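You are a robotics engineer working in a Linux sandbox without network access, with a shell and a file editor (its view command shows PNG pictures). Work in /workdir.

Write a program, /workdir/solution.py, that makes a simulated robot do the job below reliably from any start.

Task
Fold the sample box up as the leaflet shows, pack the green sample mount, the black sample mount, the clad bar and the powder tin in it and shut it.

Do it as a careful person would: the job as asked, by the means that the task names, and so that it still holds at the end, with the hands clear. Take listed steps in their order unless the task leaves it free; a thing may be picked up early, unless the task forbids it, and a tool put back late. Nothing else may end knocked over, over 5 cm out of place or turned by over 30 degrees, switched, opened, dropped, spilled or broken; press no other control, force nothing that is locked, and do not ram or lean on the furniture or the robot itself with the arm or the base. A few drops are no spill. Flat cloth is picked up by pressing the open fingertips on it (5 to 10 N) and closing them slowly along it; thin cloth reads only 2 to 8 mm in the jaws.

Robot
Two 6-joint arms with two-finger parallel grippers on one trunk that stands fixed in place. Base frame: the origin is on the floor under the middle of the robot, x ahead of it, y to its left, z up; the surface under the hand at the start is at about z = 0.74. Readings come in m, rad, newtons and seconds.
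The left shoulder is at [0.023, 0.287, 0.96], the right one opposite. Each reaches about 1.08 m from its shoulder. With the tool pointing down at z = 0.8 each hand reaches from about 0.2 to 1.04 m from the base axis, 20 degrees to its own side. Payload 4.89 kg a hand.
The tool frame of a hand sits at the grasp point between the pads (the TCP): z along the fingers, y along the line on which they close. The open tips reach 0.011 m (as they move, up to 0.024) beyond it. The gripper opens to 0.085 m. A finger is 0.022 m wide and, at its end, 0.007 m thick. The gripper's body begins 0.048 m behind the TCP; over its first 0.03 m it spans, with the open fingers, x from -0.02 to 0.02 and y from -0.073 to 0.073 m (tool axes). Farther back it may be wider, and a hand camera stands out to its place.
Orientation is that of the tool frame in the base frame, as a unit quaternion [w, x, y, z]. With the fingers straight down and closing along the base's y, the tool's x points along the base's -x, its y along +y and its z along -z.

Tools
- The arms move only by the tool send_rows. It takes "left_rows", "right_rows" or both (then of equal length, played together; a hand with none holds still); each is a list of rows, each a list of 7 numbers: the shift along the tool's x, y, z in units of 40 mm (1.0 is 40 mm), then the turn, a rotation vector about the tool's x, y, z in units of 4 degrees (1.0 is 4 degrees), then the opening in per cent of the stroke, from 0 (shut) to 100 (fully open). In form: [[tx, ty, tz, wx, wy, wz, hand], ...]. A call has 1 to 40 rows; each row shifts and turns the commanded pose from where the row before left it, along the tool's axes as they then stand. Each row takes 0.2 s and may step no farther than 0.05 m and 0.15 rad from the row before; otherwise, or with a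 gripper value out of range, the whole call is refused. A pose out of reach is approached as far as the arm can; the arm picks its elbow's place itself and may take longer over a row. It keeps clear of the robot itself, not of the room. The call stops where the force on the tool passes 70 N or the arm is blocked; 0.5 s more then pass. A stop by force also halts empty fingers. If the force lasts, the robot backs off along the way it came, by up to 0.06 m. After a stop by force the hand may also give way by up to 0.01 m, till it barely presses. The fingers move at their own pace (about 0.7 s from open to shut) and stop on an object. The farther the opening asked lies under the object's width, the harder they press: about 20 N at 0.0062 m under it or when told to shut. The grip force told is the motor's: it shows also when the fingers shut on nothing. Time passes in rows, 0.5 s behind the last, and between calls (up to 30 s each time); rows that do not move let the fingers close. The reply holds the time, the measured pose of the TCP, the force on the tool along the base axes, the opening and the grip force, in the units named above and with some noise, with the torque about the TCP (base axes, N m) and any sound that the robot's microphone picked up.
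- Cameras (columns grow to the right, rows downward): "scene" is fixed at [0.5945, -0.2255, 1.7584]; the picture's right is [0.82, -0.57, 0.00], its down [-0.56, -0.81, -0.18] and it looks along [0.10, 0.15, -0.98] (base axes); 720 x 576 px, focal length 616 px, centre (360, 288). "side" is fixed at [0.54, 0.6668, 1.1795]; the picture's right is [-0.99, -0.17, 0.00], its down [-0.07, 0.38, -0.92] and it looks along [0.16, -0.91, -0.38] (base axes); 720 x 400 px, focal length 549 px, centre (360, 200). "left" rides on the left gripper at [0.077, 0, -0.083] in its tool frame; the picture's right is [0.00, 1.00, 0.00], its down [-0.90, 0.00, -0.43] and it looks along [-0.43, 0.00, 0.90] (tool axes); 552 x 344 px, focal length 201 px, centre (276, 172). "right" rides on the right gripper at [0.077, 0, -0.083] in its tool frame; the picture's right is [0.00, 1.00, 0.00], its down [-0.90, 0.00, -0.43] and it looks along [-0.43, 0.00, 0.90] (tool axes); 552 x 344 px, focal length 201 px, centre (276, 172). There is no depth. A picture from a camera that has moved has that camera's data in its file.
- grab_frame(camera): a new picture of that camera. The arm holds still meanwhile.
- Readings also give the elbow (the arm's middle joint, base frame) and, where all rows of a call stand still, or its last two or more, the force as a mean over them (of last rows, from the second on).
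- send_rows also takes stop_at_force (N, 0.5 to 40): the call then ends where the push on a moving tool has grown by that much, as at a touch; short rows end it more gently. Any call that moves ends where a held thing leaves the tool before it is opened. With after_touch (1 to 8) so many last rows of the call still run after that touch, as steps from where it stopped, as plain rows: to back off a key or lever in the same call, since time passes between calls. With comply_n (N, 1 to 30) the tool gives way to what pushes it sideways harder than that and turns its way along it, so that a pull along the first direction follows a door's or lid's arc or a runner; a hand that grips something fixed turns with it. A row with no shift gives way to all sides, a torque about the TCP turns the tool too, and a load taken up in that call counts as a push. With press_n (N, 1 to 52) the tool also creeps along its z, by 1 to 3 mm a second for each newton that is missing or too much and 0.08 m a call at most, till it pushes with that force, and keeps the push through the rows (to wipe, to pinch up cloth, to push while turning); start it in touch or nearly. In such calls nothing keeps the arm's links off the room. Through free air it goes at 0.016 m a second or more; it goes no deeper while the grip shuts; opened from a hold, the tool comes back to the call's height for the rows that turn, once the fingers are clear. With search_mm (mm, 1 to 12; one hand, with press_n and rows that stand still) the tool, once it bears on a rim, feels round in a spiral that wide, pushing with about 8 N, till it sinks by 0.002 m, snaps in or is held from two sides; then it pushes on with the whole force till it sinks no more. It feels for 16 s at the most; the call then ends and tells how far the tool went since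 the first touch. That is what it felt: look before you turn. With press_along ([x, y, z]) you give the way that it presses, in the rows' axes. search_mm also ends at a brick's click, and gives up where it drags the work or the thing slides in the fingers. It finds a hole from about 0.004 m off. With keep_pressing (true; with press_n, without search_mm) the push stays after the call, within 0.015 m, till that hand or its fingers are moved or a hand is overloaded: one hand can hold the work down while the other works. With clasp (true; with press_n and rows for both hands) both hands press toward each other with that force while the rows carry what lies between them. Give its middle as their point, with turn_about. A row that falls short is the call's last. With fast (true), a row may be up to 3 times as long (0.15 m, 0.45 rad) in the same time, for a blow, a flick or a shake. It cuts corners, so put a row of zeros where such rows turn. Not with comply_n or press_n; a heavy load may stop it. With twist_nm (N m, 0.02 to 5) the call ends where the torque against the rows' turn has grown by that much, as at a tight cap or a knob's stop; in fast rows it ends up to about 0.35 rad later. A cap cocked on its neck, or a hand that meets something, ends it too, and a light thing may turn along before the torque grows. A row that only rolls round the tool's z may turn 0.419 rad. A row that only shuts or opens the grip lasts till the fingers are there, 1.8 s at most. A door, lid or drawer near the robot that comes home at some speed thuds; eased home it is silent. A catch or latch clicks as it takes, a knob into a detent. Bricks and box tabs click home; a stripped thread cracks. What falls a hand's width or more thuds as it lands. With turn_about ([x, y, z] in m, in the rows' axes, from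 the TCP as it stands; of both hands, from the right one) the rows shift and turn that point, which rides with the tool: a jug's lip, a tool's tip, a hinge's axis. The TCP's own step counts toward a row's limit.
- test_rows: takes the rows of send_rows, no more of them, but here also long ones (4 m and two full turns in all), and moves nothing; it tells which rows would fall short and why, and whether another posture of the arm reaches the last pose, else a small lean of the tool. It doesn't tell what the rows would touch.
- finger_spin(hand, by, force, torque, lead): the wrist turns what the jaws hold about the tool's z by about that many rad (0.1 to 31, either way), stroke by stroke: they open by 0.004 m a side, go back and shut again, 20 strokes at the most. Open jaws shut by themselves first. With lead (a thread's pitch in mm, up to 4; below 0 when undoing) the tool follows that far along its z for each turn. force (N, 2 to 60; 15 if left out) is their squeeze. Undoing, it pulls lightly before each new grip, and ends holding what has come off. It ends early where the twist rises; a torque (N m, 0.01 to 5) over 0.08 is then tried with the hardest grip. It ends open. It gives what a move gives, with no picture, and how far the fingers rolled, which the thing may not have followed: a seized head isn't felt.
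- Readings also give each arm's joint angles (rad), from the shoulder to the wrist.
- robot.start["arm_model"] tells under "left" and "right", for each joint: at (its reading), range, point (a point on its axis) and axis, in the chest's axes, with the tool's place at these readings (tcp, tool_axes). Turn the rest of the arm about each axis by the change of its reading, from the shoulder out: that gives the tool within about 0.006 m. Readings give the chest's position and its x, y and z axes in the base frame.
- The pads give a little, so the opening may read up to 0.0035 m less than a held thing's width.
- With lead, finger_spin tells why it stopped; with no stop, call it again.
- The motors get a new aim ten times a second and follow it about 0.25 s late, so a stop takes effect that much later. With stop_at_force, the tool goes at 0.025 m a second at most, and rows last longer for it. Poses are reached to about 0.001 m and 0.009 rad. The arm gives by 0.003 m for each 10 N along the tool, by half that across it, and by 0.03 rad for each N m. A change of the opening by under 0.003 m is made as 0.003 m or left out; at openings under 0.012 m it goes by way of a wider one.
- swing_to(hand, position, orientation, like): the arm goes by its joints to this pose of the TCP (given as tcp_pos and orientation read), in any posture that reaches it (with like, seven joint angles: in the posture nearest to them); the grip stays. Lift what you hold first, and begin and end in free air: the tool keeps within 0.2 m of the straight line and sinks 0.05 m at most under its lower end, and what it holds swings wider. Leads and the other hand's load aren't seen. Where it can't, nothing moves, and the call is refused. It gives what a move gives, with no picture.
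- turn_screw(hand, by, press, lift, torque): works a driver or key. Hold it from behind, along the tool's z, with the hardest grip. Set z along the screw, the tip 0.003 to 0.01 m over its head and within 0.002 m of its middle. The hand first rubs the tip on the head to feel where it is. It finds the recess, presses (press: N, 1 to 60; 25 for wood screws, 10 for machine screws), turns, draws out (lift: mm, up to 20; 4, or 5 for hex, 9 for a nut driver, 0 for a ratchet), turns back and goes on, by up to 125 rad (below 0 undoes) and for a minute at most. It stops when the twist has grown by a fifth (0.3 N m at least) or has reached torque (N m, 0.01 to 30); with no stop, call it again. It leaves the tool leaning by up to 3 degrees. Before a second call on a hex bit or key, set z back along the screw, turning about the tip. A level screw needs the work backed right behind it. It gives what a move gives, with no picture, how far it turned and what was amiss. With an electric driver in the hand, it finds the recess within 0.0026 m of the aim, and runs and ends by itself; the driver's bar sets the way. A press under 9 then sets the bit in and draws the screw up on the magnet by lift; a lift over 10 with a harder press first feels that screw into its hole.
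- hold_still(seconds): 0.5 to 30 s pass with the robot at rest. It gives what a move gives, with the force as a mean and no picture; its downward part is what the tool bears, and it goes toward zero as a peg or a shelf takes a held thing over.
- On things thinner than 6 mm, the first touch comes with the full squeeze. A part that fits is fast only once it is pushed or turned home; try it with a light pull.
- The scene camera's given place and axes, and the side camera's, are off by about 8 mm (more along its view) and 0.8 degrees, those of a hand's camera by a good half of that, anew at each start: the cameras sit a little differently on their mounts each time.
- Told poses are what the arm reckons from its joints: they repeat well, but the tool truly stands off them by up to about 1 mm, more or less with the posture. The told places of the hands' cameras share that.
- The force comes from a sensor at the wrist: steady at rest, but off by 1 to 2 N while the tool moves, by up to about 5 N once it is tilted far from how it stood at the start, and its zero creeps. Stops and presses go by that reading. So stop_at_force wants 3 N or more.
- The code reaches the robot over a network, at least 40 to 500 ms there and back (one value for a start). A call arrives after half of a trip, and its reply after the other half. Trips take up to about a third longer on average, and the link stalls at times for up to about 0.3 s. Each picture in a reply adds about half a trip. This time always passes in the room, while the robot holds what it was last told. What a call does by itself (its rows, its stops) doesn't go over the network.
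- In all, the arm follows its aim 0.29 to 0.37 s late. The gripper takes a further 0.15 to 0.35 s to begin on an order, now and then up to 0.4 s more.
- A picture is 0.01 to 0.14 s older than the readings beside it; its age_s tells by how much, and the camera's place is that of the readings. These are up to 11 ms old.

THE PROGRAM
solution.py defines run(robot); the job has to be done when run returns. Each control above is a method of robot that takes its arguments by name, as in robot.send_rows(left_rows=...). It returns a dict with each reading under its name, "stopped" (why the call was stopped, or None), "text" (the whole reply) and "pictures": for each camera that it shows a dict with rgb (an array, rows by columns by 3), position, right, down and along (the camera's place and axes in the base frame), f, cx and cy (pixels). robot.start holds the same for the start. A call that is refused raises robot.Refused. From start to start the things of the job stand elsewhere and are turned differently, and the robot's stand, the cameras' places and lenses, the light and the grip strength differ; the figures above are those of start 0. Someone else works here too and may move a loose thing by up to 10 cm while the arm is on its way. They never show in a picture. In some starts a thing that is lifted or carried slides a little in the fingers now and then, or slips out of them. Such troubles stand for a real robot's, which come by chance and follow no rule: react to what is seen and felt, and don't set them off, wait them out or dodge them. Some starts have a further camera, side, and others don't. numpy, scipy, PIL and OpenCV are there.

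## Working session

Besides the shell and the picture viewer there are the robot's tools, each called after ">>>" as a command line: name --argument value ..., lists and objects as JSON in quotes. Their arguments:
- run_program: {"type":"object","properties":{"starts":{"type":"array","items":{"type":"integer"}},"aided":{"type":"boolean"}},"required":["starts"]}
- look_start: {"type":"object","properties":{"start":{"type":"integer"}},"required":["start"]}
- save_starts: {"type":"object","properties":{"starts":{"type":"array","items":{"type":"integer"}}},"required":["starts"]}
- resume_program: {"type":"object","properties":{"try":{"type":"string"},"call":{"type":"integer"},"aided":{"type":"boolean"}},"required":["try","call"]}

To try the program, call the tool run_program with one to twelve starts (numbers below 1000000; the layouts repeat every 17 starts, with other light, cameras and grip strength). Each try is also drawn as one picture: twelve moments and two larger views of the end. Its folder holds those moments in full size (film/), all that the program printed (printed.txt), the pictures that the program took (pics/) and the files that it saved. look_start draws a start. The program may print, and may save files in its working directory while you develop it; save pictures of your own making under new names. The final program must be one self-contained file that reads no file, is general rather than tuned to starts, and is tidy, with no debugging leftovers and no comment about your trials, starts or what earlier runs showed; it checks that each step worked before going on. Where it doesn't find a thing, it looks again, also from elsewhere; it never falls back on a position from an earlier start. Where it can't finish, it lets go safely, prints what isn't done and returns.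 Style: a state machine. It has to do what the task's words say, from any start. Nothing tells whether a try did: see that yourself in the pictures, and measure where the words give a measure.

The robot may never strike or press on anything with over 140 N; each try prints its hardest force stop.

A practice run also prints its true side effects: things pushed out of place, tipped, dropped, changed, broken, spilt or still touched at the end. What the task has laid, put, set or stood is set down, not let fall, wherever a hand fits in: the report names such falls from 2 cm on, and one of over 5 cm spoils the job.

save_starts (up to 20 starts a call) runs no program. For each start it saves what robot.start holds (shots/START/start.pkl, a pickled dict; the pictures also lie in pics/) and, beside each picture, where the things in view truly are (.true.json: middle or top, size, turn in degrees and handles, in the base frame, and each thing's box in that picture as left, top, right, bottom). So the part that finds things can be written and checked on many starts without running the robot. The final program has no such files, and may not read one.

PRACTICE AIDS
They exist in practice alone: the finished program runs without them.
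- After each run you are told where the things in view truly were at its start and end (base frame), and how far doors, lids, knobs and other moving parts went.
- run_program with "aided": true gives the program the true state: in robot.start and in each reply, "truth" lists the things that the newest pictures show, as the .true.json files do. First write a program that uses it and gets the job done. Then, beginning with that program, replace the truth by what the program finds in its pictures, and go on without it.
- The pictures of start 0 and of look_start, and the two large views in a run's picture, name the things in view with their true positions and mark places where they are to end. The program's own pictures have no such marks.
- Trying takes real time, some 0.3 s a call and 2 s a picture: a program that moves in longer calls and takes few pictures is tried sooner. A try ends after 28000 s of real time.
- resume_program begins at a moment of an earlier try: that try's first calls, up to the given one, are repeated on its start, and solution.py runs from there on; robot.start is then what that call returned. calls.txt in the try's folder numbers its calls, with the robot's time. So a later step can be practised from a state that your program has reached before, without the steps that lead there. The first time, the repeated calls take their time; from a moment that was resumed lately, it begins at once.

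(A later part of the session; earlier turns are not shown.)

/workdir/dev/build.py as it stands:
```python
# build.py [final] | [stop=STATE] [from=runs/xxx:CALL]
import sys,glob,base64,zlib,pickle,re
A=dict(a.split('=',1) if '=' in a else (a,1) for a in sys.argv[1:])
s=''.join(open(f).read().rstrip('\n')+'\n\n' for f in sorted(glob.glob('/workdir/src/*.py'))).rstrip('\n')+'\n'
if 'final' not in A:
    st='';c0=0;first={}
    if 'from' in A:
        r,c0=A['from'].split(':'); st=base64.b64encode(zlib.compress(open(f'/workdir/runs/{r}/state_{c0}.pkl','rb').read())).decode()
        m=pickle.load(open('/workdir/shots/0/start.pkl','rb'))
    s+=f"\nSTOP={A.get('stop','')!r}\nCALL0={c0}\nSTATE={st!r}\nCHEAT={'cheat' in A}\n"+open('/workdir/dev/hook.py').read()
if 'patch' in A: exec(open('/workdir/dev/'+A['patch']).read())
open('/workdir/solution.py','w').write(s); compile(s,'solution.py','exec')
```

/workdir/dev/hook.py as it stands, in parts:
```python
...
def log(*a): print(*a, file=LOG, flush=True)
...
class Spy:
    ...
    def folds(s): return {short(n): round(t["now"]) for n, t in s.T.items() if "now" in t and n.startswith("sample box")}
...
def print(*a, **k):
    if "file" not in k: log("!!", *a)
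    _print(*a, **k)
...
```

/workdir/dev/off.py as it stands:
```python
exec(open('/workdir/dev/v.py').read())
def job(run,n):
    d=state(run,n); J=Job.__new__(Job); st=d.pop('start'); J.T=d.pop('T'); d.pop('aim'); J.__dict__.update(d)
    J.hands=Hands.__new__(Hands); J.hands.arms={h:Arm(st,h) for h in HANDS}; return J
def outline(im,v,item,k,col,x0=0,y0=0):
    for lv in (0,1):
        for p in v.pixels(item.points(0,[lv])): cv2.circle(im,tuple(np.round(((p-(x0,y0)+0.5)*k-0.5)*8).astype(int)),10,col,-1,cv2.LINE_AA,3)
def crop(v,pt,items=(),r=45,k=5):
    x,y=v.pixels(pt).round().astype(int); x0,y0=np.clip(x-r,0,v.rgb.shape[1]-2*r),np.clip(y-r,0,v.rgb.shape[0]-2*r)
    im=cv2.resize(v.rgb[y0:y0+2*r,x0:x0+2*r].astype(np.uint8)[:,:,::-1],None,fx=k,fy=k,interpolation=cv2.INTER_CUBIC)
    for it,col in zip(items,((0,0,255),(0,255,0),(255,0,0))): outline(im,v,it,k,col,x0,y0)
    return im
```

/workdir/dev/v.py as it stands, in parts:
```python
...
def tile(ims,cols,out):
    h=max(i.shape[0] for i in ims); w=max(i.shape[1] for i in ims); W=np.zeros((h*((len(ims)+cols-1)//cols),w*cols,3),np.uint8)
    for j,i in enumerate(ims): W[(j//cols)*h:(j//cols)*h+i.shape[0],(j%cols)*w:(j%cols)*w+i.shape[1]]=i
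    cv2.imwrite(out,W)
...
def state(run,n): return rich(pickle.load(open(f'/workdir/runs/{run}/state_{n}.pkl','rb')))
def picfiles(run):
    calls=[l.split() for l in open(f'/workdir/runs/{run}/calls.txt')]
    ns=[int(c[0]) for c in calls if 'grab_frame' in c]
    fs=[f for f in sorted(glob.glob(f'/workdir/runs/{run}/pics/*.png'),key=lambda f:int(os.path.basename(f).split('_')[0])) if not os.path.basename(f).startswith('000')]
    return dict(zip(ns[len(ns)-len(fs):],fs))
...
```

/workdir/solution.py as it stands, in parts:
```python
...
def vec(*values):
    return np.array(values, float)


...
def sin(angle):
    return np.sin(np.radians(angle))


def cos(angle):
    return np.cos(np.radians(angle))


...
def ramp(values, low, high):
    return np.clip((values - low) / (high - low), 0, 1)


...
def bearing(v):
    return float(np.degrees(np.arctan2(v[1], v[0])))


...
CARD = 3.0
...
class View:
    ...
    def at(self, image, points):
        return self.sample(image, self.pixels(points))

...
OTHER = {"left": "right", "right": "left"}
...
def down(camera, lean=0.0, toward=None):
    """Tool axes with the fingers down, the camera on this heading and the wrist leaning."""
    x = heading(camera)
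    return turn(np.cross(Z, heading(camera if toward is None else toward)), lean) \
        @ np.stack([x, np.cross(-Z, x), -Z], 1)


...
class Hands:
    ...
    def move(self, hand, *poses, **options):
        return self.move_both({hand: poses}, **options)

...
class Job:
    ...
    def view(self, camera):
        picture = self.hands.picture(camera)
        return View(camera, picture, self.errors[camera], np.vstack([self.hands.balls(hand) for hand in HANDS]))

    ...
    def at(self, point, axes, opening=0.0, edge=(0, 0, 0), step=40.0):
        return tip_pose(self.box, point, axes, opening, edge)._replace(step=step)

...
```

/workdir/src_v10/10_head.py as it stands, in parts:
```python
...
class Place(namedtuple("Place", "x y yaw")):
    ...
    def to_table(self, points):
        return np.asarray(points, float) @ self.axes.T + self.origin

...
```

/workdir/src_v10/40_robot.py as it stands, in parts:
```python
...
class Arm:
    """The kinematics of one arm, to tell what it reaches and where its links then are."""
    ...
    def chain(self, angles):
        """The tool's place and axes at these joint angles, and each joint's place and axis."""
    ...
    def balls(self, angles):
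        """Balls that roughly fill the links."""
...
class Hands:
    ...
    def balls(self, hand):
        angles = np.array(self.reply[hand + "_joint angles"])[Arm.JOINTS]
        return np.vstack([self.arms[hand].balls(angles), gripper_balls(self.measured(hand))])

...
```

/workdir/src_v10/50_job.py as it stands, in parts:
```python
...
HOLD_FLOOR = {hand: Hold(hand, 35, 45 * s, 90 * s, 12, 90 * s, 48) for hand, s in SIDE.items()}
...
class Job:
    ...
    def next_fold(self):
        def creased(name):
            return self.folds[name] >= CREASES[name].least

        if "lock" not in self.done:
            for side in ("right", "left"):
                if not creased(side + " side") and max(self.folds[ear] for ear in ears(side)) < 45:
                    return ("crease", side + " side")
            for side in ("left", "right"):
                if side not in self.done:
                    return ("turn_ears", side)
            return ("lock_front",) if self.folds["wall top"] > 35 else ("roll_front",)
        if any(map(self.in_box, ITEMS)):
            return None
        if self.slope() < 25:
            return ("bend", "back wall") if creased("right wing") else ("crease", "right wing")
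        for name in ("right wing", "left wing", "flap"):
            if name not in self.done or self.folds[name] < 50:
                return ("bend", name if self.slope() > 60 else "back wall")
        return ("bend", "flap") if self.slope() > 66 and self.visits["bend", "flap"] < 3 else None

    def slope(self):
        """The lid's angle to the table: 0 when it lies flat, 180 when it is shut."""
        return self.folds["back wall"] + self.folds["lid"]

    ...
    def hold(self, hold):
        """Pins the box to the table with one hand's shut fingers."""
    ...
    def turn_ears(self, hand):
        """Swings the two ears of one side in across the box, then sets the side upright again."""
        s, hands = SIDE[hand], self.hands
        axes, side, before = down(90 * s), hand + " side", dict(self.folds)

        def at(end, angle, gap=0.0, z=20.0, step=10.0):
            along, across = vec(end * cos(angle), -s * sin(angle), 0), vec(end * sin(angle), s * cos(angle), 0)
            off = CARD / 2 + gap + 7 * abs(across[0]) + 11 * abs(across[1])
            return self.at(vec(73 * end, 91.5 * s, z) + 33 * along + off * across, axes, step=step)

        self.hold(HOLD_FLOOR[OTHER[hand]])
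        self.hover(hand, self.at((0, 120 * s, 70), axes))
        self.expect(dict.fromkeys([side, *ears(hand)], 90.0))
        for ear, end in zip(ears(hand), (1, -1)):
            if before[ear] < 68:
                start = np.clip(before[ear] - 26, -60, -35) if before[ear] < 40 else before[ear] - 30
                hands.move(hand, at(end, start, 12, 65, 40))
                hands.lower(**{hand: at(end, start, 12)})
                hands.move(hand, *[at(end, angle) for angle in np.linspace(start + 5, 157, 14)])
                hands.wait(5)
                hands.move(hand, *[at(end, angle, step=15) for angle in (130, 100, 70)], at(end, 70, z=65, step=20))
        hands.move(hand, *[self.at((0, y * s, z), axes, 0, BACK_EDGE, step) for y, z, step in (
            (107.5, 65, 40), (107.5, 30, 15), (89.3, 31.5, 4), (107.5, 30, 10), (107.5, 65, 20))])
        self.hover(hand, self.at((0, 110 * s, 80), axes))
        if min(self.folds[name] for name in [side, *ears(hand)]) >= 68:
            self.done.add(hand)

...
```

```bash
cd /workdir && cat > dev/t46.py <<'E'
exec(open('/workdir/dev/off.py').read())
J=job('086_start185',0) if os.path.exists('/workdir/runs/086_start185/state_0.pkl') else None
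A=J.hands.arms
ql=np.array([0.611, 0.791, 0.0, 1.419, 2.203, 1.567, -0.862])[Arm.JOINTS]; qr=np.array([0.065, 0.689, 0.0, 1.696, 2.405, 1.379, -1.588])[Arm.JOINTS]
for h,q in (('left',ql),('right',qr)):
    p,ax,j,w=A[h].chain(q); print(h,p); print(j); print(w)
a,b=A['left'].balls(ql),A['right'].balls(qr)
d=np.linalg.norm(a[:,None,:3]-b[None,:,:3],axis=2)-a[:,None,3]-b[None,:,3]
i,k=np.unravel_index(d.argmin(),d.shape); print(d.min(),i,len(a),a[i],k,len(b),b[k])
E
python3 dev/t46.py; sed -n 1,147p src/45_plans.py
```

```text
left [ 568.16 -100.83   42.19]
[[  59.9   420.    220.  ]
 [ -19.31  306.94  220.  ]
 [ 303.38  240.84  518.86]
 [ 561.02   60.39  284.94]
 [ 488.17  -43.68  284.94]
 [ 569.32 -100.95  184.28]]
[[ 0.    0.   -1.  ]
 [ 0.57  0.82  0.  ]
 [ 0.57  0.82  0.  ]
 [-0.57 -0.82 -0.  ]
 [ 0.82 -0.57 -0.01]
 [ 0.01 -0.    1.  ]]
right [ 690.79 -198.36   27.5 ]
[[  59.9  -420.    220.  ]
 [  50.96 -282.31  220.  ]
 [ 329.07 -395.45  548.06]
 [ 597.55 -377.97  263.04]
 [ 589.31 -251.27  263.04]
 [ 689.77 -225.6   166.86]]
[[ 0.    0.    1.  ]
 [-0.06  1.    0.  ]
 [-0.06  1.    0.  ]
 [ 0.06 -1.   -0.  ]
 [-1.   -0.06 -0.02]
 [ 0.01  0.19 -0.98]]
68.08323561381485 44 47 [ 570.04 -101.04  276.84   42.  ] 37 47 [ 589.31 -251.27  263.04   42.  ]

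# ---------------------------------------------------------------- planning

REST = {"left": Pose(vec(330, 400, 260), down(180)), "right": Pose(vec(310, -360, 260), down(180))}
PIVOT = vec(30, 0, 0)
WORK_SPACE = np.array([(-200, -165, 0), (325, -165, 0), (325, 165, 0), (-200, 165, 0)], float)
CARRY_HEIGHT = 49.0
UNDER_LID = 32.0
Grasp = namedtuple("Grasp", "hand width camera lean")


def stations(table):
    """Where the box is worked on: with its front over the table's edge, and with its lid in reach."""
    x, y = np.clip(600, table.front + 100, table.front + 125), min(-150, table.line - 170)
    return Place(x, y, 5), Place(min(x, 600), y, 5)


def between(start, end, count):
    """Places that take the blank from one place to another, turning it about its pivot."""
    a, b = start.to_table(PIVOT), end.to_table(PIVOT)
    return [about_pivot(a + t * (b - a), start.yaw + t * wrap(end.yaw - start.yaw))
            for t in np.arange(1, count + 1) / count]


def about_pivot(point, yaw):
    return Place(*(point - turn(Z, yaw) @ PIVOT)[:2], wrap(yaw))


def strokes(start, goal):
    """The places between strokes. A wide turn is made on the spot, with the lid going round the right."""
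    twist = (goal.yaw - start.yaw + 150) % 360 - 150
    if abs(twist) <= 45:
        return [goal]
    spot, count = goal.to_table(PIVOT) - 25 * Y, int(np.ceil(abs(twist) / 55))
    there = int(np.linalg.norm(start.to_table(PIVOT) - spot) < 50)
    return [about_pivot(spot, start.yaw + twist * k / count) for k in range(there, count)] + [goal]


def drag_grips(start, goal, table, arms):
    """Where and how each hand presses on the flat blank to drag it.

    A large panel rubs on the table far from the finger and is hard to turn, so the ears come first.
    """
    halfway = between(start, goal, 2)[0].yaw
    axes = {hand: down(90 * s - halfway, 15, 145 * s - halfway) for hand, s in SIDE.items()}
    ears = np.array([(95 * e, 111 * s, 0) for e in (1, -1) for s in (1, -1)], float)
    paths = np.array([place.to_table(ears) for place in [start] + between(start, goal, 4)])
    ears = [ears[k] for k in np.argsort(paths[..., 1].mean(0)) if paths[:, k, 0].min() > table.front + 45]
    if len(ears) > 1:
        grips = {"left": (ears[-1], axes["left"]), "right": (ears[0], axes["right"])}
        angles = [arms[hand].solve(tip_pose(place, *grips[hand])) for hand in HANDS for place in (start, goal)]
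        if all(a is not None and a[2] > 0.7 for a in angles):
            return grips
    return {hand: (PIVOT + heading(90 * s - halfway) * 105, axes[hand]) for hand, s in SIDE.items()}


def room_needed(box, folds, goals, works):
    """The part of the table that the blank sweeps on its way and that the fingers need round it."""
    places = [box]
    for goal in goals:
        places += between(places[-1], goal, 12)
    return Area.within([outline for place in places for outline in folded_outlines(place, folds)]
                       + [place.to_table(WORK_SPACE) for place in works])


def carried(pose, start, end):
    """The pose, moved along with something that goes from one place to another."""
    return pose._replace(point=end.to_table(start.from_table(pose.point)),
                         axes=end.axes @ start.axes.T @ pose.axes)


def grasp_pose(grasp, place, lift=0.0, spread=0.0):
    """The hand at an item, the lowest edge of its fingertips just over the item's foot."""
    axes = down(grasp.camera, grasp.lean)
    pose = tip_pose(place, Z * (3.5 + 11 * abs(sin(grasp.lean)) + lift), axes, grasp.width)
    return pose._replace(opening=min(grasp.width + spread, STROKE))


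def grasp_poses(grasp, place, foot=0.0):
    """The poses that need room when an item is taken up or set down: over it, round it and on it."""
    return [grasp_pose(grasp, place, lift, spread) for lift, spread in ((75, 18), (foot, 18), (foot, 0))]


def grasps(shape, leans):
    """Ways to take an item; the camera's heading counts from the item's own."""
    if shape.is_round:
        ways = [(shape.width, camera) for camera in range(0, 360, 15)]
    else:
        ways = [(shape.width, 0), (shape.width, 180), (shape.length, 90), (shape.length, 270)]
    return [Grasp(hand, width, camera, lean) for hand in HANDS for width, camera in ways for lean in leans]


class Surroundings:
    """What a hand has to keep clear of while it moves one item."""

    def __init__(self, arms, table, clutter, box, folds, others):
        self.arms, self.table, self.clutter = arms, table, clutter
        solids = [other.points(-depth) for other in others for depth in (0, 9, 18)]
        self.points = np.vstack([folded_rims(box, folds)[0], *solids])
        self.standing = self.points[self.points[:, 2] > 5]
        self.resting = {hand: self.arm_balls(hand, REST[hand]) for hand in HANDS}

    def table_room(self, spots):
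        """How far each spot on the table is from anything, the table's edge included."""
        things = np.linalg.norm(spots[:, None, :2] - self.points[:, :2], axis=2).min(1)
        return np.min([things, self.clutter.distance(spots), spots[:, 0] - self.table.front], 0)

    def hand_room(self, pose):
        """The gripper's least distance from anything. Clutter, its height unknown, counts less higher up."""
        balls = gripper_balls(pose)
        middles, radii = balls[:, :3], balls[:, 3]
        things = np.linalg.norm(middles[:, None] - self.standing, axis=2).min(1)
        clutter = self.clutter.distance(middles) + 0.6 * np.maximum(middles[:, 2] - radii - 25, 0)
        return (np.minimum(things, clutter) - radii).min()

    def arm_balls(self, hand, pose):
        angles = self.arms[hand].solve(pose)
        return None if angles is None else np.vstack([self.arms[hand].balls(angles), gripper_balls(pose)])

    def arm_fits(self, hand, pose):
        """Whether the arm reaches the pose without winding up its wrist or nearing the wall or the other arm."""
        balls, other = self.arm_balls(hand, pose), self.resting[OTHER[hand]]
        if balls is None or abs(wrap(bearing(pose.axes[:, 0]))) <= 55:
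            return False
        gaps = np.linalg.norm(balls[:, None, :3] - other[:, :3], axis=2) - balls[:, None, 3] - other[:, 3]
        nearest_wall = (balls[:, 1] - np.minimum(1.6 * balls[:, 3], balls[:, 3] + 15)).min()
        return gaps.min() > 60 and nearest_wall > self.table.wall

    def choose(self, options, least=1.0):
        """Of (choice, hand, poses, cost), the roomiest and cheapest choice that the arm can do."""
        rooms = [min(self.hand_room(pose) for pose in poses) for _, _, poses, _ in options]
        for k in np.argsort([cost - min(room, 20) for (*_, cost), room in zip(options, rooms)]):
            choice, hand, poses, _ = options[k]
            if rooms[k] > least and all(self.arm_fits(hand, pose) for pose in poses):
                return choice
        return None


def reach_cost(hand, place, box):
    """A hand reaches across the box only if it has to."""
    return 25 * (SIDE[hand] * (place.y - box.y) < -60)


def grasp_cost(grasp, place, box):
    """Upright grasps across the narrow way come first."""
    return reach_cost(grasp.hand, place, box) + abs(grasp.lean) / 4 + grasp.width / 10 \
        + abs(wrap(place.yaw + grasp.camera - 180)) / 40
```

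```bash
cd /workdir && cat > dev/p_ears.py <<'E'
s=s.replace("""                hands.move(hand, *[at(end, angle) for angle in np.linspace(start + 5, 157, 14)])
""","""                for angle in np.linspace(start + 5, 157, 20):
                    hands.move(hand, at(end, angle)); log("      angle", round(angle))
                    if 60 < angle < 150: self.view("scene"); self.view(hand)
""")
E
python3 dev/build.py from=086_start250:90 stop="turn_ears right" patch=p_ears.py; grep -c "angle\", round" solution.py
```

```text
1
```

>>> resume_program --try "086_start250" --call 90 --aided true

```text
start 250: the program ran to its end; ended at 293 s after 94 calls; force stops 0; side effects: lab box is still touched; picture: runs/087_start250/film.png
truly, at the start (base frame, m): sample box middle [0.562, -0.19, 0.741], turned -65.0 degrees; green sample mount middle [0.535, 0.058, 0.75], turned -35.0 degrees; sample box inside top [0.563, -0.189, 0.743], turned -65.0 degrees; black sample mount middle [0.605, 0.087, 0.75], turned -111.0 degrees; clad bar middle [0.659, -0.488, 0.749], turned -155.0 degrees; powder tin middle [0.581, -0.407, 0.752], turned 88.0 degrees; outer cone middle [0.63, 0.265, 0.876], turned -90.0 degrees; union nut middle [0.63, 0.265, 0.839], turned -90.0 degrees; scrap tray middle [0.71, 0.11, 0.752], turned -90.0 degrees; sample box right front ear middle [0.521, -0.332, 0.741], turned to 0.0 degrees (shut 90.0, open 0.0); sample box inner wall middle [0.434, -0.25, 0.741], turned to 0.0 degrees (shut 90.0, open 0.0); sample box wall top middle [0.454, -0.241, 0.741], turned to -0.0 degrees (shut 90.0, open 0.0); sample box left back ear middle [0.601, -0.049, 0.741], turned to 0.0 degrees (shut 90.0, open 0.0); sample box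 left lid wing middle [0.69, -0.017, 0.741], turned to 0.0 degrees (shut 90.0, open 0.0); sample box front wall middle [0.475, -0.231, 0.741], turned to -0.0 degrees (shut 90.0, open 0.0); sample box left side middle [0.514, -0.089, 0.741], turned to 0.0 degrees (shut 90.0, open 0.0)
truly, at the end (base frame, m): sample box middle [0.525, -0.157, 0.741], turned -81.0 degrees; green sample mount middle [0.535, 0.058, 0.75], turned -35.0 degrees; sample box inside top [0.526, -0.157, 0.743], turned -81.0 degrees; black sample mount middle [0.605, 0.087, 0.75], turned -111.0 degrees; clad bar middle [0.659, -0.488, 0.749], turned -155.0 degrees; powder tin middle [0.581, -0.407, 0.752], turned 88.0 degrees; sample box right side middle [0.539, -0.248, 0.761], turned to 88.8 degrees (shut 90.0, open 0.0); sample box right back ear middle [0.633, -0.242, 0.76], turned to -21.5 degrees (shut 90.0, open 0.0); sample box back wall middle [0.62, -0.143, 0.741], turned to 0.4 degrees (shut 90.0, open 0.0); sample box left side middle [0.511, -0.066, 0.761], turned to 88.1 degrees (shut 90.0, open 0.0); sample box left back ear middle [0.586, -0.077, 0.761], turned to 91.2 degrees (shut 90.0, open 0.0); sample box left front ear middle [0.443, -0.101, 0.762], turned to 92.5 degrees (shut 90.0, open 0.0); sample box right front ear middle [0.445, -0.271, 0.761], turned to -21.5 degrees (shut 90.0, open 0.0); sample box front wall middle [0.43, -0.172, 0.742], turned to -0.0 degrees (shut 90.0, open 0.0); sample box wall top middle [0.407, -0.175, 0.742], turned to -0.0 degrees (shut 90.0, open 0.0); sample box lid middle [0.71, -0.129, 0.742], turned to -0.2 degrees (shut 90.0, open 0.0)
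truly, parts that move: sample box right front ear turns from 90 (shut) to 0 (open) degrees: 0 at the start, -45.4 to 0 on the way, -21.5 at the end; sample box inner wall turns from 90 (shut) to 0 (open) degrees: 0 at the start, 0 to 0 on the way, -0 at the end; sample box wall top turns from 90 (shut) to 0 (open) degrees: -0 at the start, -0 to -0 on the way, -0 at the end; sample box left back ear turns from 90 (shut) to 0 (open) degrees: 0 at the start, -36.5 to 155.1 on the way, 91.2 at the end; sample box left lid wing turns from 90 (shut) to 0 (open) degrees: 0 at the start, 0 to 0 on the way, 0 at the end; sample box front wall turns from 90 (shut) to 0 (open) degrees: -0 at the start, -0 to 0.1 on the way, -0 at the end; sample box left side turns from 90 (shut) to 0 (open) degrees: 0 at the start, -0.1 to 148.4 on the way, 88.1 at the end; sample box left front ear turns from 90 (shut) to 0 (open) degrees: 0 at the start, -36.6 to 156.4 on the way, 92.5 at the end
```

```bash
cd /workdir && cp dev/final_v10.py solution.py; grep -v angle runs/087_start250/log.txt | cut -c1-200
```

```text
== after #91 next ('turn_ears', 'left') box [ 524.7 -155.3    7.9] cpu 1 true rfe:-22 lfe:-17 rs:89 ls:88 rbe:-22 lbe:-17
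#92 200s  |l [0. 119.9 69.4] e[0.1 -0. -0.6] F[0 1 0] o0.0 |r F[ 0 -2 48] rfe:-22 lfe:-17 rs:89 ls:88 rbe:-22 lbe:-17
   look#95 match 0.89 doubt 0.09 moved [0.  0.1] 0.0 miss [-1.3 -0.2] -0.1
#96 203s  |l [78.7 132.8 65.3] e[-0.5 -0.5 0.3] F[-1 0 0] o0.0 |r F[-1 -2 48] 
#97 206s s |l [79.3 133.2 21.1] e[0.1 -0.1 1.1] F[0 0 1] o0.0 |r F[ 0 -2 48] 
#98 207s  |l [89.7 122.9 20.1] e[-0.5 -0.4 0.1] F[0 1 0] o0.0 |r F[ 0 -2 48] 
#99 208s  |l [95.7 119.6 21. ] e[0.2 -0.1 1. ] F[0 1 0] o0.0 |r F[ 0 -2 48] 
#100 209s  |l [99.9 115.  20.2] e[-0.4 0.1 0.2] F[0 1 0] o0.0 |r F[ 0 -2 48] 
#101 210s  |l [103.5 108.6 20.7] e[-0.5 -0.2 0.7] F[0 1 0] o0.0 |r F[ 0 -2 48] lbe:-6
#102 211s  |l [106.2 102.4 20.9] e[-0.4 -0.2 0.9] F[1 1 0] o0.0 |r F[ 0 -2 48] lbe:5
#103 212s  |l [108.2 97.3 20.4] e[-0.1 -0.1 0.4] F[0 1 0] o0.0 |r F[ 0 -2 48] lbe:14
#104 213s  |l [108.5 92.4 21.1] e[-0.5 0.8 1.1] F[0 2 0] o0.0 |r F[ 1 -2 47] lbe:23
#105 214s  |l [108.6 85.1 21. ] e[0. -0.2 1. ] F[1 1 0] o0.0 |r F[ 0 -2 48] ls:92 lbe:33
#106 216s  |l [106.6 81.2 20.3] e[-0.  2.2 0.3] F[3 8 0] o0.0 |r F[ 0 -2 48] ls:94 lbe:41
#107 217s  |l [106.6 80.8 20.3] e[3.2 7.7 0.3] F[8 23 2] o0.0 |r F[ 0 -3 48] 
#108 218s  |l [104.3 77.8 20.3] e[5.7 10.2 0.3] F[14 30 1] o0.0 |r F[ -5 -10  49] lbe:44
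#111 220s  |l [99.6 74. 20.3] e[7. 10.9 0.3] F[17 32 1] o0.0 |r F[ -8 -15  50] lbe:52
#114 222s  |l [84.9 59. 20.3] e[-0.3 -0.5 0.3] F[1 1 0] o0.0 |r F[ -7 -13  49] ls:92 lbe:90
#117 224s  |l [78.9 57.8 20.6] e[-0.4 -0.1 0.6] F[1 1 0] o0.0 |r F[ -7 -12  48] lbe:105
#120 226s  |l [74.5 56.6 20.5] e[-0.4 -0.1 0.5] F[1 1 0] o0.0 |r F[ -6 -12  49] ls:90 lbe:114
#123 228s  |l [69.6 56.4 21.3] e[-0.3 0.  1.3] F[1 1 0] o0.0 |r F[ -6 -11  49] lbe:121
#126 229s  |l [64.2 57.2 20.5] e[-0.3 0.3 0.5] F[1 1 0] o0.0 |r F[ -6 -10  49] ls:87 lbe:129
#129 231s  |l [58.9 57.7 20.3] e[-0. -0.8 0.3] F[1 0 0] o0.0 |r F[ -6 -10  48] lbe:136
#132 234s  |l [53.3 60.9 20.8] e[-0.1 -0.4 0.8] F[1 0 0] o0.0 |r F[ -5 -10  49] ls:84 lbe:144
#135 235s  |l [47.4 65.3 20.7] e[-0.8 -0.2 0.7] F[1 0 0] o0.0 |r F[-5 -9 49] ls:82 lbe:155
#136 241s wait |l [47.5 65.2 20.9] e[-0.7 -0.3 0.9] F[0 0 0] o0.0 |r [32.9 -48.3  3.6] e[-1.8 -4.9 19.1] F[-4 -8 48] o0.0 
#137 244s  |l [94.5 64.3 65.9] e[-0.9 -0.3 0.9] F[0 0 0] o0.0 |r F[-4 -8 48] lbe:91
#138 246s  |l [-80.5 133.7 65.5] e[-0.8 0.4 0.5] F[0 0 0] o0.0 |r F[-5 -8 48] 
#139 248s s |l [-79.6 133.2 19.9] e[0.1 -0. -0.1] F[0 0 0] o0.0 |r F[-4 -7 49] 
#140 250s  |l [-90.6 124.  20.4] e[-0.1 0.9 0.4] F[1 0 0] o0.0 |r F[-4 -7 48] 
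#141 251s  |l [-95.8 120.3 21. ] e[0. 0.9 1. ] F[0 0 0] o0.0 |r F[-4 -7 48] 
#142 252s  |l [-100.7 115.2  20.8] e[-0.2 0.6 0.8] F[0 1 0] o0.0 |r F[-4 -6 48] 
#143 253s  |l [-104.  108.8  20.1] e[0.3 0.3 0.1] F[0 1 0] o0.0 |r F[-4 -7 48] lfe:-6
#144 254s  |l [-106.9 102.9  20.4] e[-0.1 0.6 0.4] F[0 1 0] o0.0 |r F[-4 -6 49] lfe:1 ls:86
#145 255s  |l [-108.3  98.4  20.7] e[0.1 1.4 0.7] F[0 1 0] o0.0 |r F[-4 -6 48] lfe:8 ls:88
#146 256s  |l [-108.9  91.6  20.2] e[0.1 0.4 0.2] F[0 2 0] o0.0 |r F[-3 -6 49] lfe:18
#147 257s  |l [-108.9  86.  20.3] e[-0.5 1.  0.3] F[0 2 0] o0.0 |r F[-3 -6 48] lfe:28 ls:90
#148 258s  |l [-106.8  79.  20. ] e[-0.4 0.4 -0. ] F[0 2 0] o0.0 |r F[-3 -6 48] lfe:41 ls:92
#149 259s  |l [-103.6  73.5  20.2] e[-0.5 1.  0.2] F[-1 1 0] o0.0 |r F[-3 -6 48] lfe:55
#150 260s  |l [-98.6 67.7 19.8] e[-0.4 0.7 -0.2] F[-1 2 0] o0.0 |r F[-3 -6 48] lfe:70
#153 262s  |l [-92.7 63.1 20. ] e[-0.6 0.6 -0. ] F[-1 1 0] o0.0 |r F[-3 -6 49] lfe:82
#156 264s  |l [-85.3 59.8 20.5] e[-0.4 0.4 0.5] F[-2 1 0] o0.0 |r F[-3 -5 48] lfe:99
#159 266s  |l [-79.8 58.6 20.4] e[-0.6 0.9 0.4] F[-1 0 0] o0.0 |r F[-3 -6 48] lfe:112
#162 268s  |l [-75.6 57.4 20.7] e[-0.9 0.6 0.7] F[-1 0 0] o0.0 |r F[-3 -5 48] lfe:118 ls:90
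#165 270s  |l [-69.9 56.9 19.8] e[-0.1 0.5 -0.2] F[-1 0 0] o0.0 |r F[-3 -5 48] lfe:126
#168 272s  |l [-64.9 56.5 20.2] e[-0.4 -0.4 0.2] F[-1 0 0] o0.0 |r F[-3 -5 48] lfe:132 ls:87
#171 274s  |l [-59.2 58.5 20.3] e[-0.4 0.  0.3] F[-1 0 0] o0.0 |r F[-2 -5 48] lfe:139 ls:85
#174 276s  |l [-53.6 61.5 20.5] e[-0.2 0.1 0.5] F[-1 0 0] o0.0 |r F[-2 -5 48] lfe:148 ls:83
#177 278s  |l [-48.5 65.1 20.6] e[-0.3 -0.4 0.6] F[-1 0 0] o0.0 |r F[-2 -5 48] lfe:156
#178 284s wait |l [-48.3 65.2 20.7] e[-0.1 -0.3 0.7] F[0 -1 0] o0.0 |r [33.9 -47.  3.5] e[-0.8 -3.7 18.9] F[-2 -4 48] o0.0 
#179 286s  |l [-95.4 64.9 65.2] e[0. 0.3 0.2] F[0 0 -1] o0.0 |r F[-2 -4 48] lfe:92
#180 290s  |l [0.5 118.8 65.5] e[0.5 0.2 0.5] F[0 0 0] o0.0 |r F[-2 -4 48] ls:88
#181 292s  |l [-0.5 110.1 80.7] e[-0.6 0.  0.7] F[0 0 0] o0.0 |r F[-2 -3 48] 
   look#184 match 0.86 doubt 0.09 moved [-1.2 -1.8] 0.9 miss [-1.5  0. ] -0.2 ls 86/88 lbe 90/91 lfe 93/92
== after #184 next ('turn_ears', 'right') box [ 523.5 -157.     8.8] cpu 8 true rfe:-22 lfe:92 rs:89 ls:88 rbe:-22 lbe:91
```

```bash
cd /workdir && cat > dev/t47.py <<'E'
exec(open('/workdir/dev/off.py').read())
S=state('086_start250',90); run='087_start250'
P=picfiles(run); ims=[]
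for g in ((109,110),(112,113)):
    V=[view(P[n],S['errors'][P[n].split('_')[-1][:-4]]) for n in g]
    for v in V:
        ims.append(crop(v,S['box'].to_table((100,70,10)),r=100 if v.camera!='scene' else 50,k=3 if v.camera!='scene' else 6))
tile(ims,2,'/workdir/dev/o.png')
E
python3 dev/t47.py
```

```text
(no output)
```

View /workdir/dev/o.png

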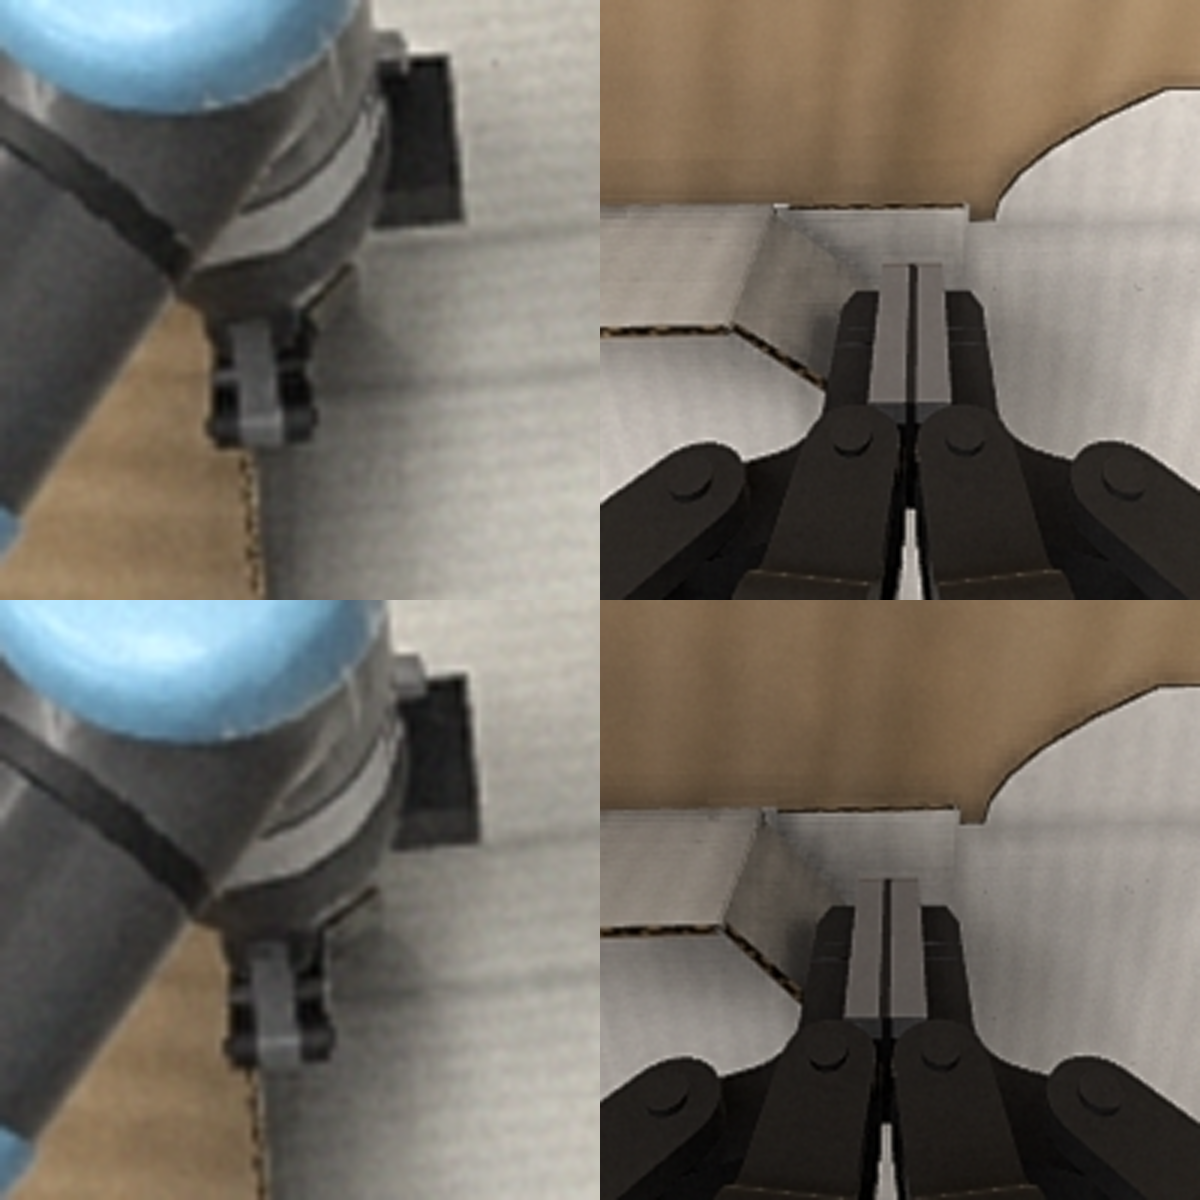

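```bash
cd /workdir && python3 - <<'E'
p='src/50_job.py'; s=open(p).read()
old=s[s.index('        def at(end, angle, gap=0.0, z=20.0, step=10.0):'):s.index('        self.hold(HOLD_FLOOR[OTHER[hand]])')]
new='''        def at(end, angle, gap=0.0, up=0.0, step=10.0):
            """Early in the swing the finger pushes low down, or the side would lean in and the ear jam on the card."""
            along, across = vec(end * cos(angle), -s * sin(angle), 0), vec(end * sin(angle), s * cos(angle), 0)
            off, early = CARD / 2 + gap + 7 * abs(across[0]) + 11 * abs(across[1]), ramp(angle, 120, 20)
            point = vec(73 * end, 91.5 * s, 20 - 9 * early + up) + 33 * along + off * across
            return self.at(point, down(90 * s, 15 * early, bearing(across)), step=step)

'''
s=s.replace(old,new)
s=s.replace("hands.move(hand, at(end, start, 12, 65, 40))","hands.move(hand, at(end, start, 12, 54, 40))")
s=s.replace("at(end, 70, z=65, step=20))","at(end, 70, up=50, step=20))")
old='''            if name not in self.done or self.folds[name] < 50:
                return ("bend", name if self.slope() > 60 else "back wall")
'''
new='''            if name not in self.done or (self.folds[name] < 50 and self.visits["bend", name] < 2):
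                return ("bend", name if self.slope() > 64 - 4 * self.visits["bend", "back wall"] else "back wall")
'''
assert old in s
s=s.replace(old,new)
open(p,'w').write(s)
E
sed -i 's/if 60 < angle < 150: self.view("scene"); self.view(hand)/if 40 < angle < 60: self.view(hand)/' dev/p_ears.py
python3 dev/build.py from=086_start250:90 stop="roll_front" patch=p_ears.py; grep -c "angle\", round" solution.py
```

```text
1
```

>>> resume_program --try "086_start250" --call 90 --aided true

```text
start 250: the program ran to its end; ended at 392 s after 133 calls; force stops 0; side effects: lab box is still touched; picture: runs/088_start250/film.png
truly, at the start (base frame, m): sample box middle [0.562, -0.19, 0.741], turned -65.0 degrees; green sample mount middle [0.535, 0.058, 0.75], turned -35.0 degrees; sample box inside top [0.563, -0.189, 0.743], turned -65.0 degrees; black sample mount middle [0.605, 0.087, 0.75], turned -111.0 degrees; clad bar middle [0.659, -0.488, 0.749], turned -155.0 degrees; powder tin middle [0.581, -0.407, 0.752], turned 88.0 degrees; outer cone middle [0.63, 0.265, 0.876], turned -90.0 degrees; union nut middle [0.63, 0.265, 0.839], turned -90.0 degrees; scrap tray middle [0.71, 0.11, 0.752], turned -90.0 degrees; sample box right front ear middle [0.521, -0.332, 0.741], turned to 0.0 degrees (shut 90.0, open 0.0); sample box inner wall middle [0.434, -0.25, 0.741], turned to 0.0 degrees (shut 90.0, open 0.0); sample box wall top middle [0.454, -0.241, 0.741], turned to -0.0 degrees (shut 90.0, open 0.0); sample box left back ear middle [0.601, -0.049, 0.741], turned to 0.0 degrees (shut 90.0, open 0.0); sample box left lid wing middle [0.69, -0.017, 0.741], turned to 0.0 degrees (shut 90.0, open 0.0); sample box front wall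 middle [0.475, -0.231, 0.741], turned to -0.0 degrees (shut 90.0, open 0.0); sample box left side middle [0.514, -0.089, 0.741], turned to 0.0 degrees (shut 90.0, open 0.0)
truly, at the end (base frame, m): sample box middle [0.524, -0.155, 0.741], turned -82.0 degrees; green sample mount middle [0.535, 0.058, 0.75], turned -35.0 degrees; sample box inside top [0.526, -0.155, 0.743], turned -82.0 degrees; black sample mount middle [0.605, 0.087, 0.75], turned -111.0 degrees; clad bar middle [0.659, -0.488, 0.749], turned -155.0 degrees; powder tin middle [0.581, -0.407, 0.752], turned 88.0 degrees; sample box left back ear middle [0.588, -0.076, 0.761], turned to 89.8 degrees (shut 90.0, open 0.0); sample box left side middle [0.512, -0.064, 0.761], turned to 88.0 degrees (shut 90.0, open 0.0); sample box back wall middle [0.62, -0.143, 0.741], turned to 0.4 degrees (shut 90.0, open 0.0); sample box right side middle [0.537, -0.246, 0.761], turned to 89.3 degrees (shut 90.0, open 0.0); sample box left front ear middle [0.442, -0.098, 0.762], turned to 87.5 degrees (shut 90.0, open 0.0); sample box right front ear middle [0.46, -0.232, 0.761], turned to 87.9 degrees (shut 90.0, open 0.0); sample box right back ear middle [0.607, -0.214, 0.761], turned to 89.1 degrees (shut 90.0, open 0.0); sample box front wall middle [0.429, -0.168, 0.742], turned to 0.0 degrees (shut 90.0, open 0.0); sample box wall top middle [0.406, -0.171, 0.742], turned to -0.0 degrees (shut 90.0, open 0.0); sample box lid middle [0.71, -0.13, 0.742], turned to -0.3 degrees (shut 90.0, open 0.0)
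truly, parts that move: sample box right front ear turns from 90 (shut) to 0 (open) degrees: 0 at the start, -21.6 to 149.5 on the way, 87.9 at the end; sample box inner wall turns from 90 (shut) to 0 (open) degrees: 0 at the start, 0 to 0 on the way, -0 at the end; sample box wall top turns from 90 (shut) to 0 (open) degrees: -0 at the start, -0 to -0 on the way, -0 at the end; sample box left back ear turns from 90 (shut) to 0 (open) degrees: 0 at the start, -17 to 153.2 on the way, 89.8 at the end; sample box left lid wing turns from 90 (shut) to 0 (open) degrees: 0 at the start, 0 to 0 on the way, -0 at the end; sample box front wall turns from 90 (shut) to 0 (open) degrees: -0 at the start, -0 to -0 on the way, 0 at the end; sample box left side turns from 90 (shut) to 0 (open) degrees: 0 at the start, 0 to 90.1 on the way, 88 at the end; sample box right side turns from 90 (shut) to 0 (open) degrees: 88.9 at the start, 80.8 to 90.4 on the way, 89.3 at the end
```

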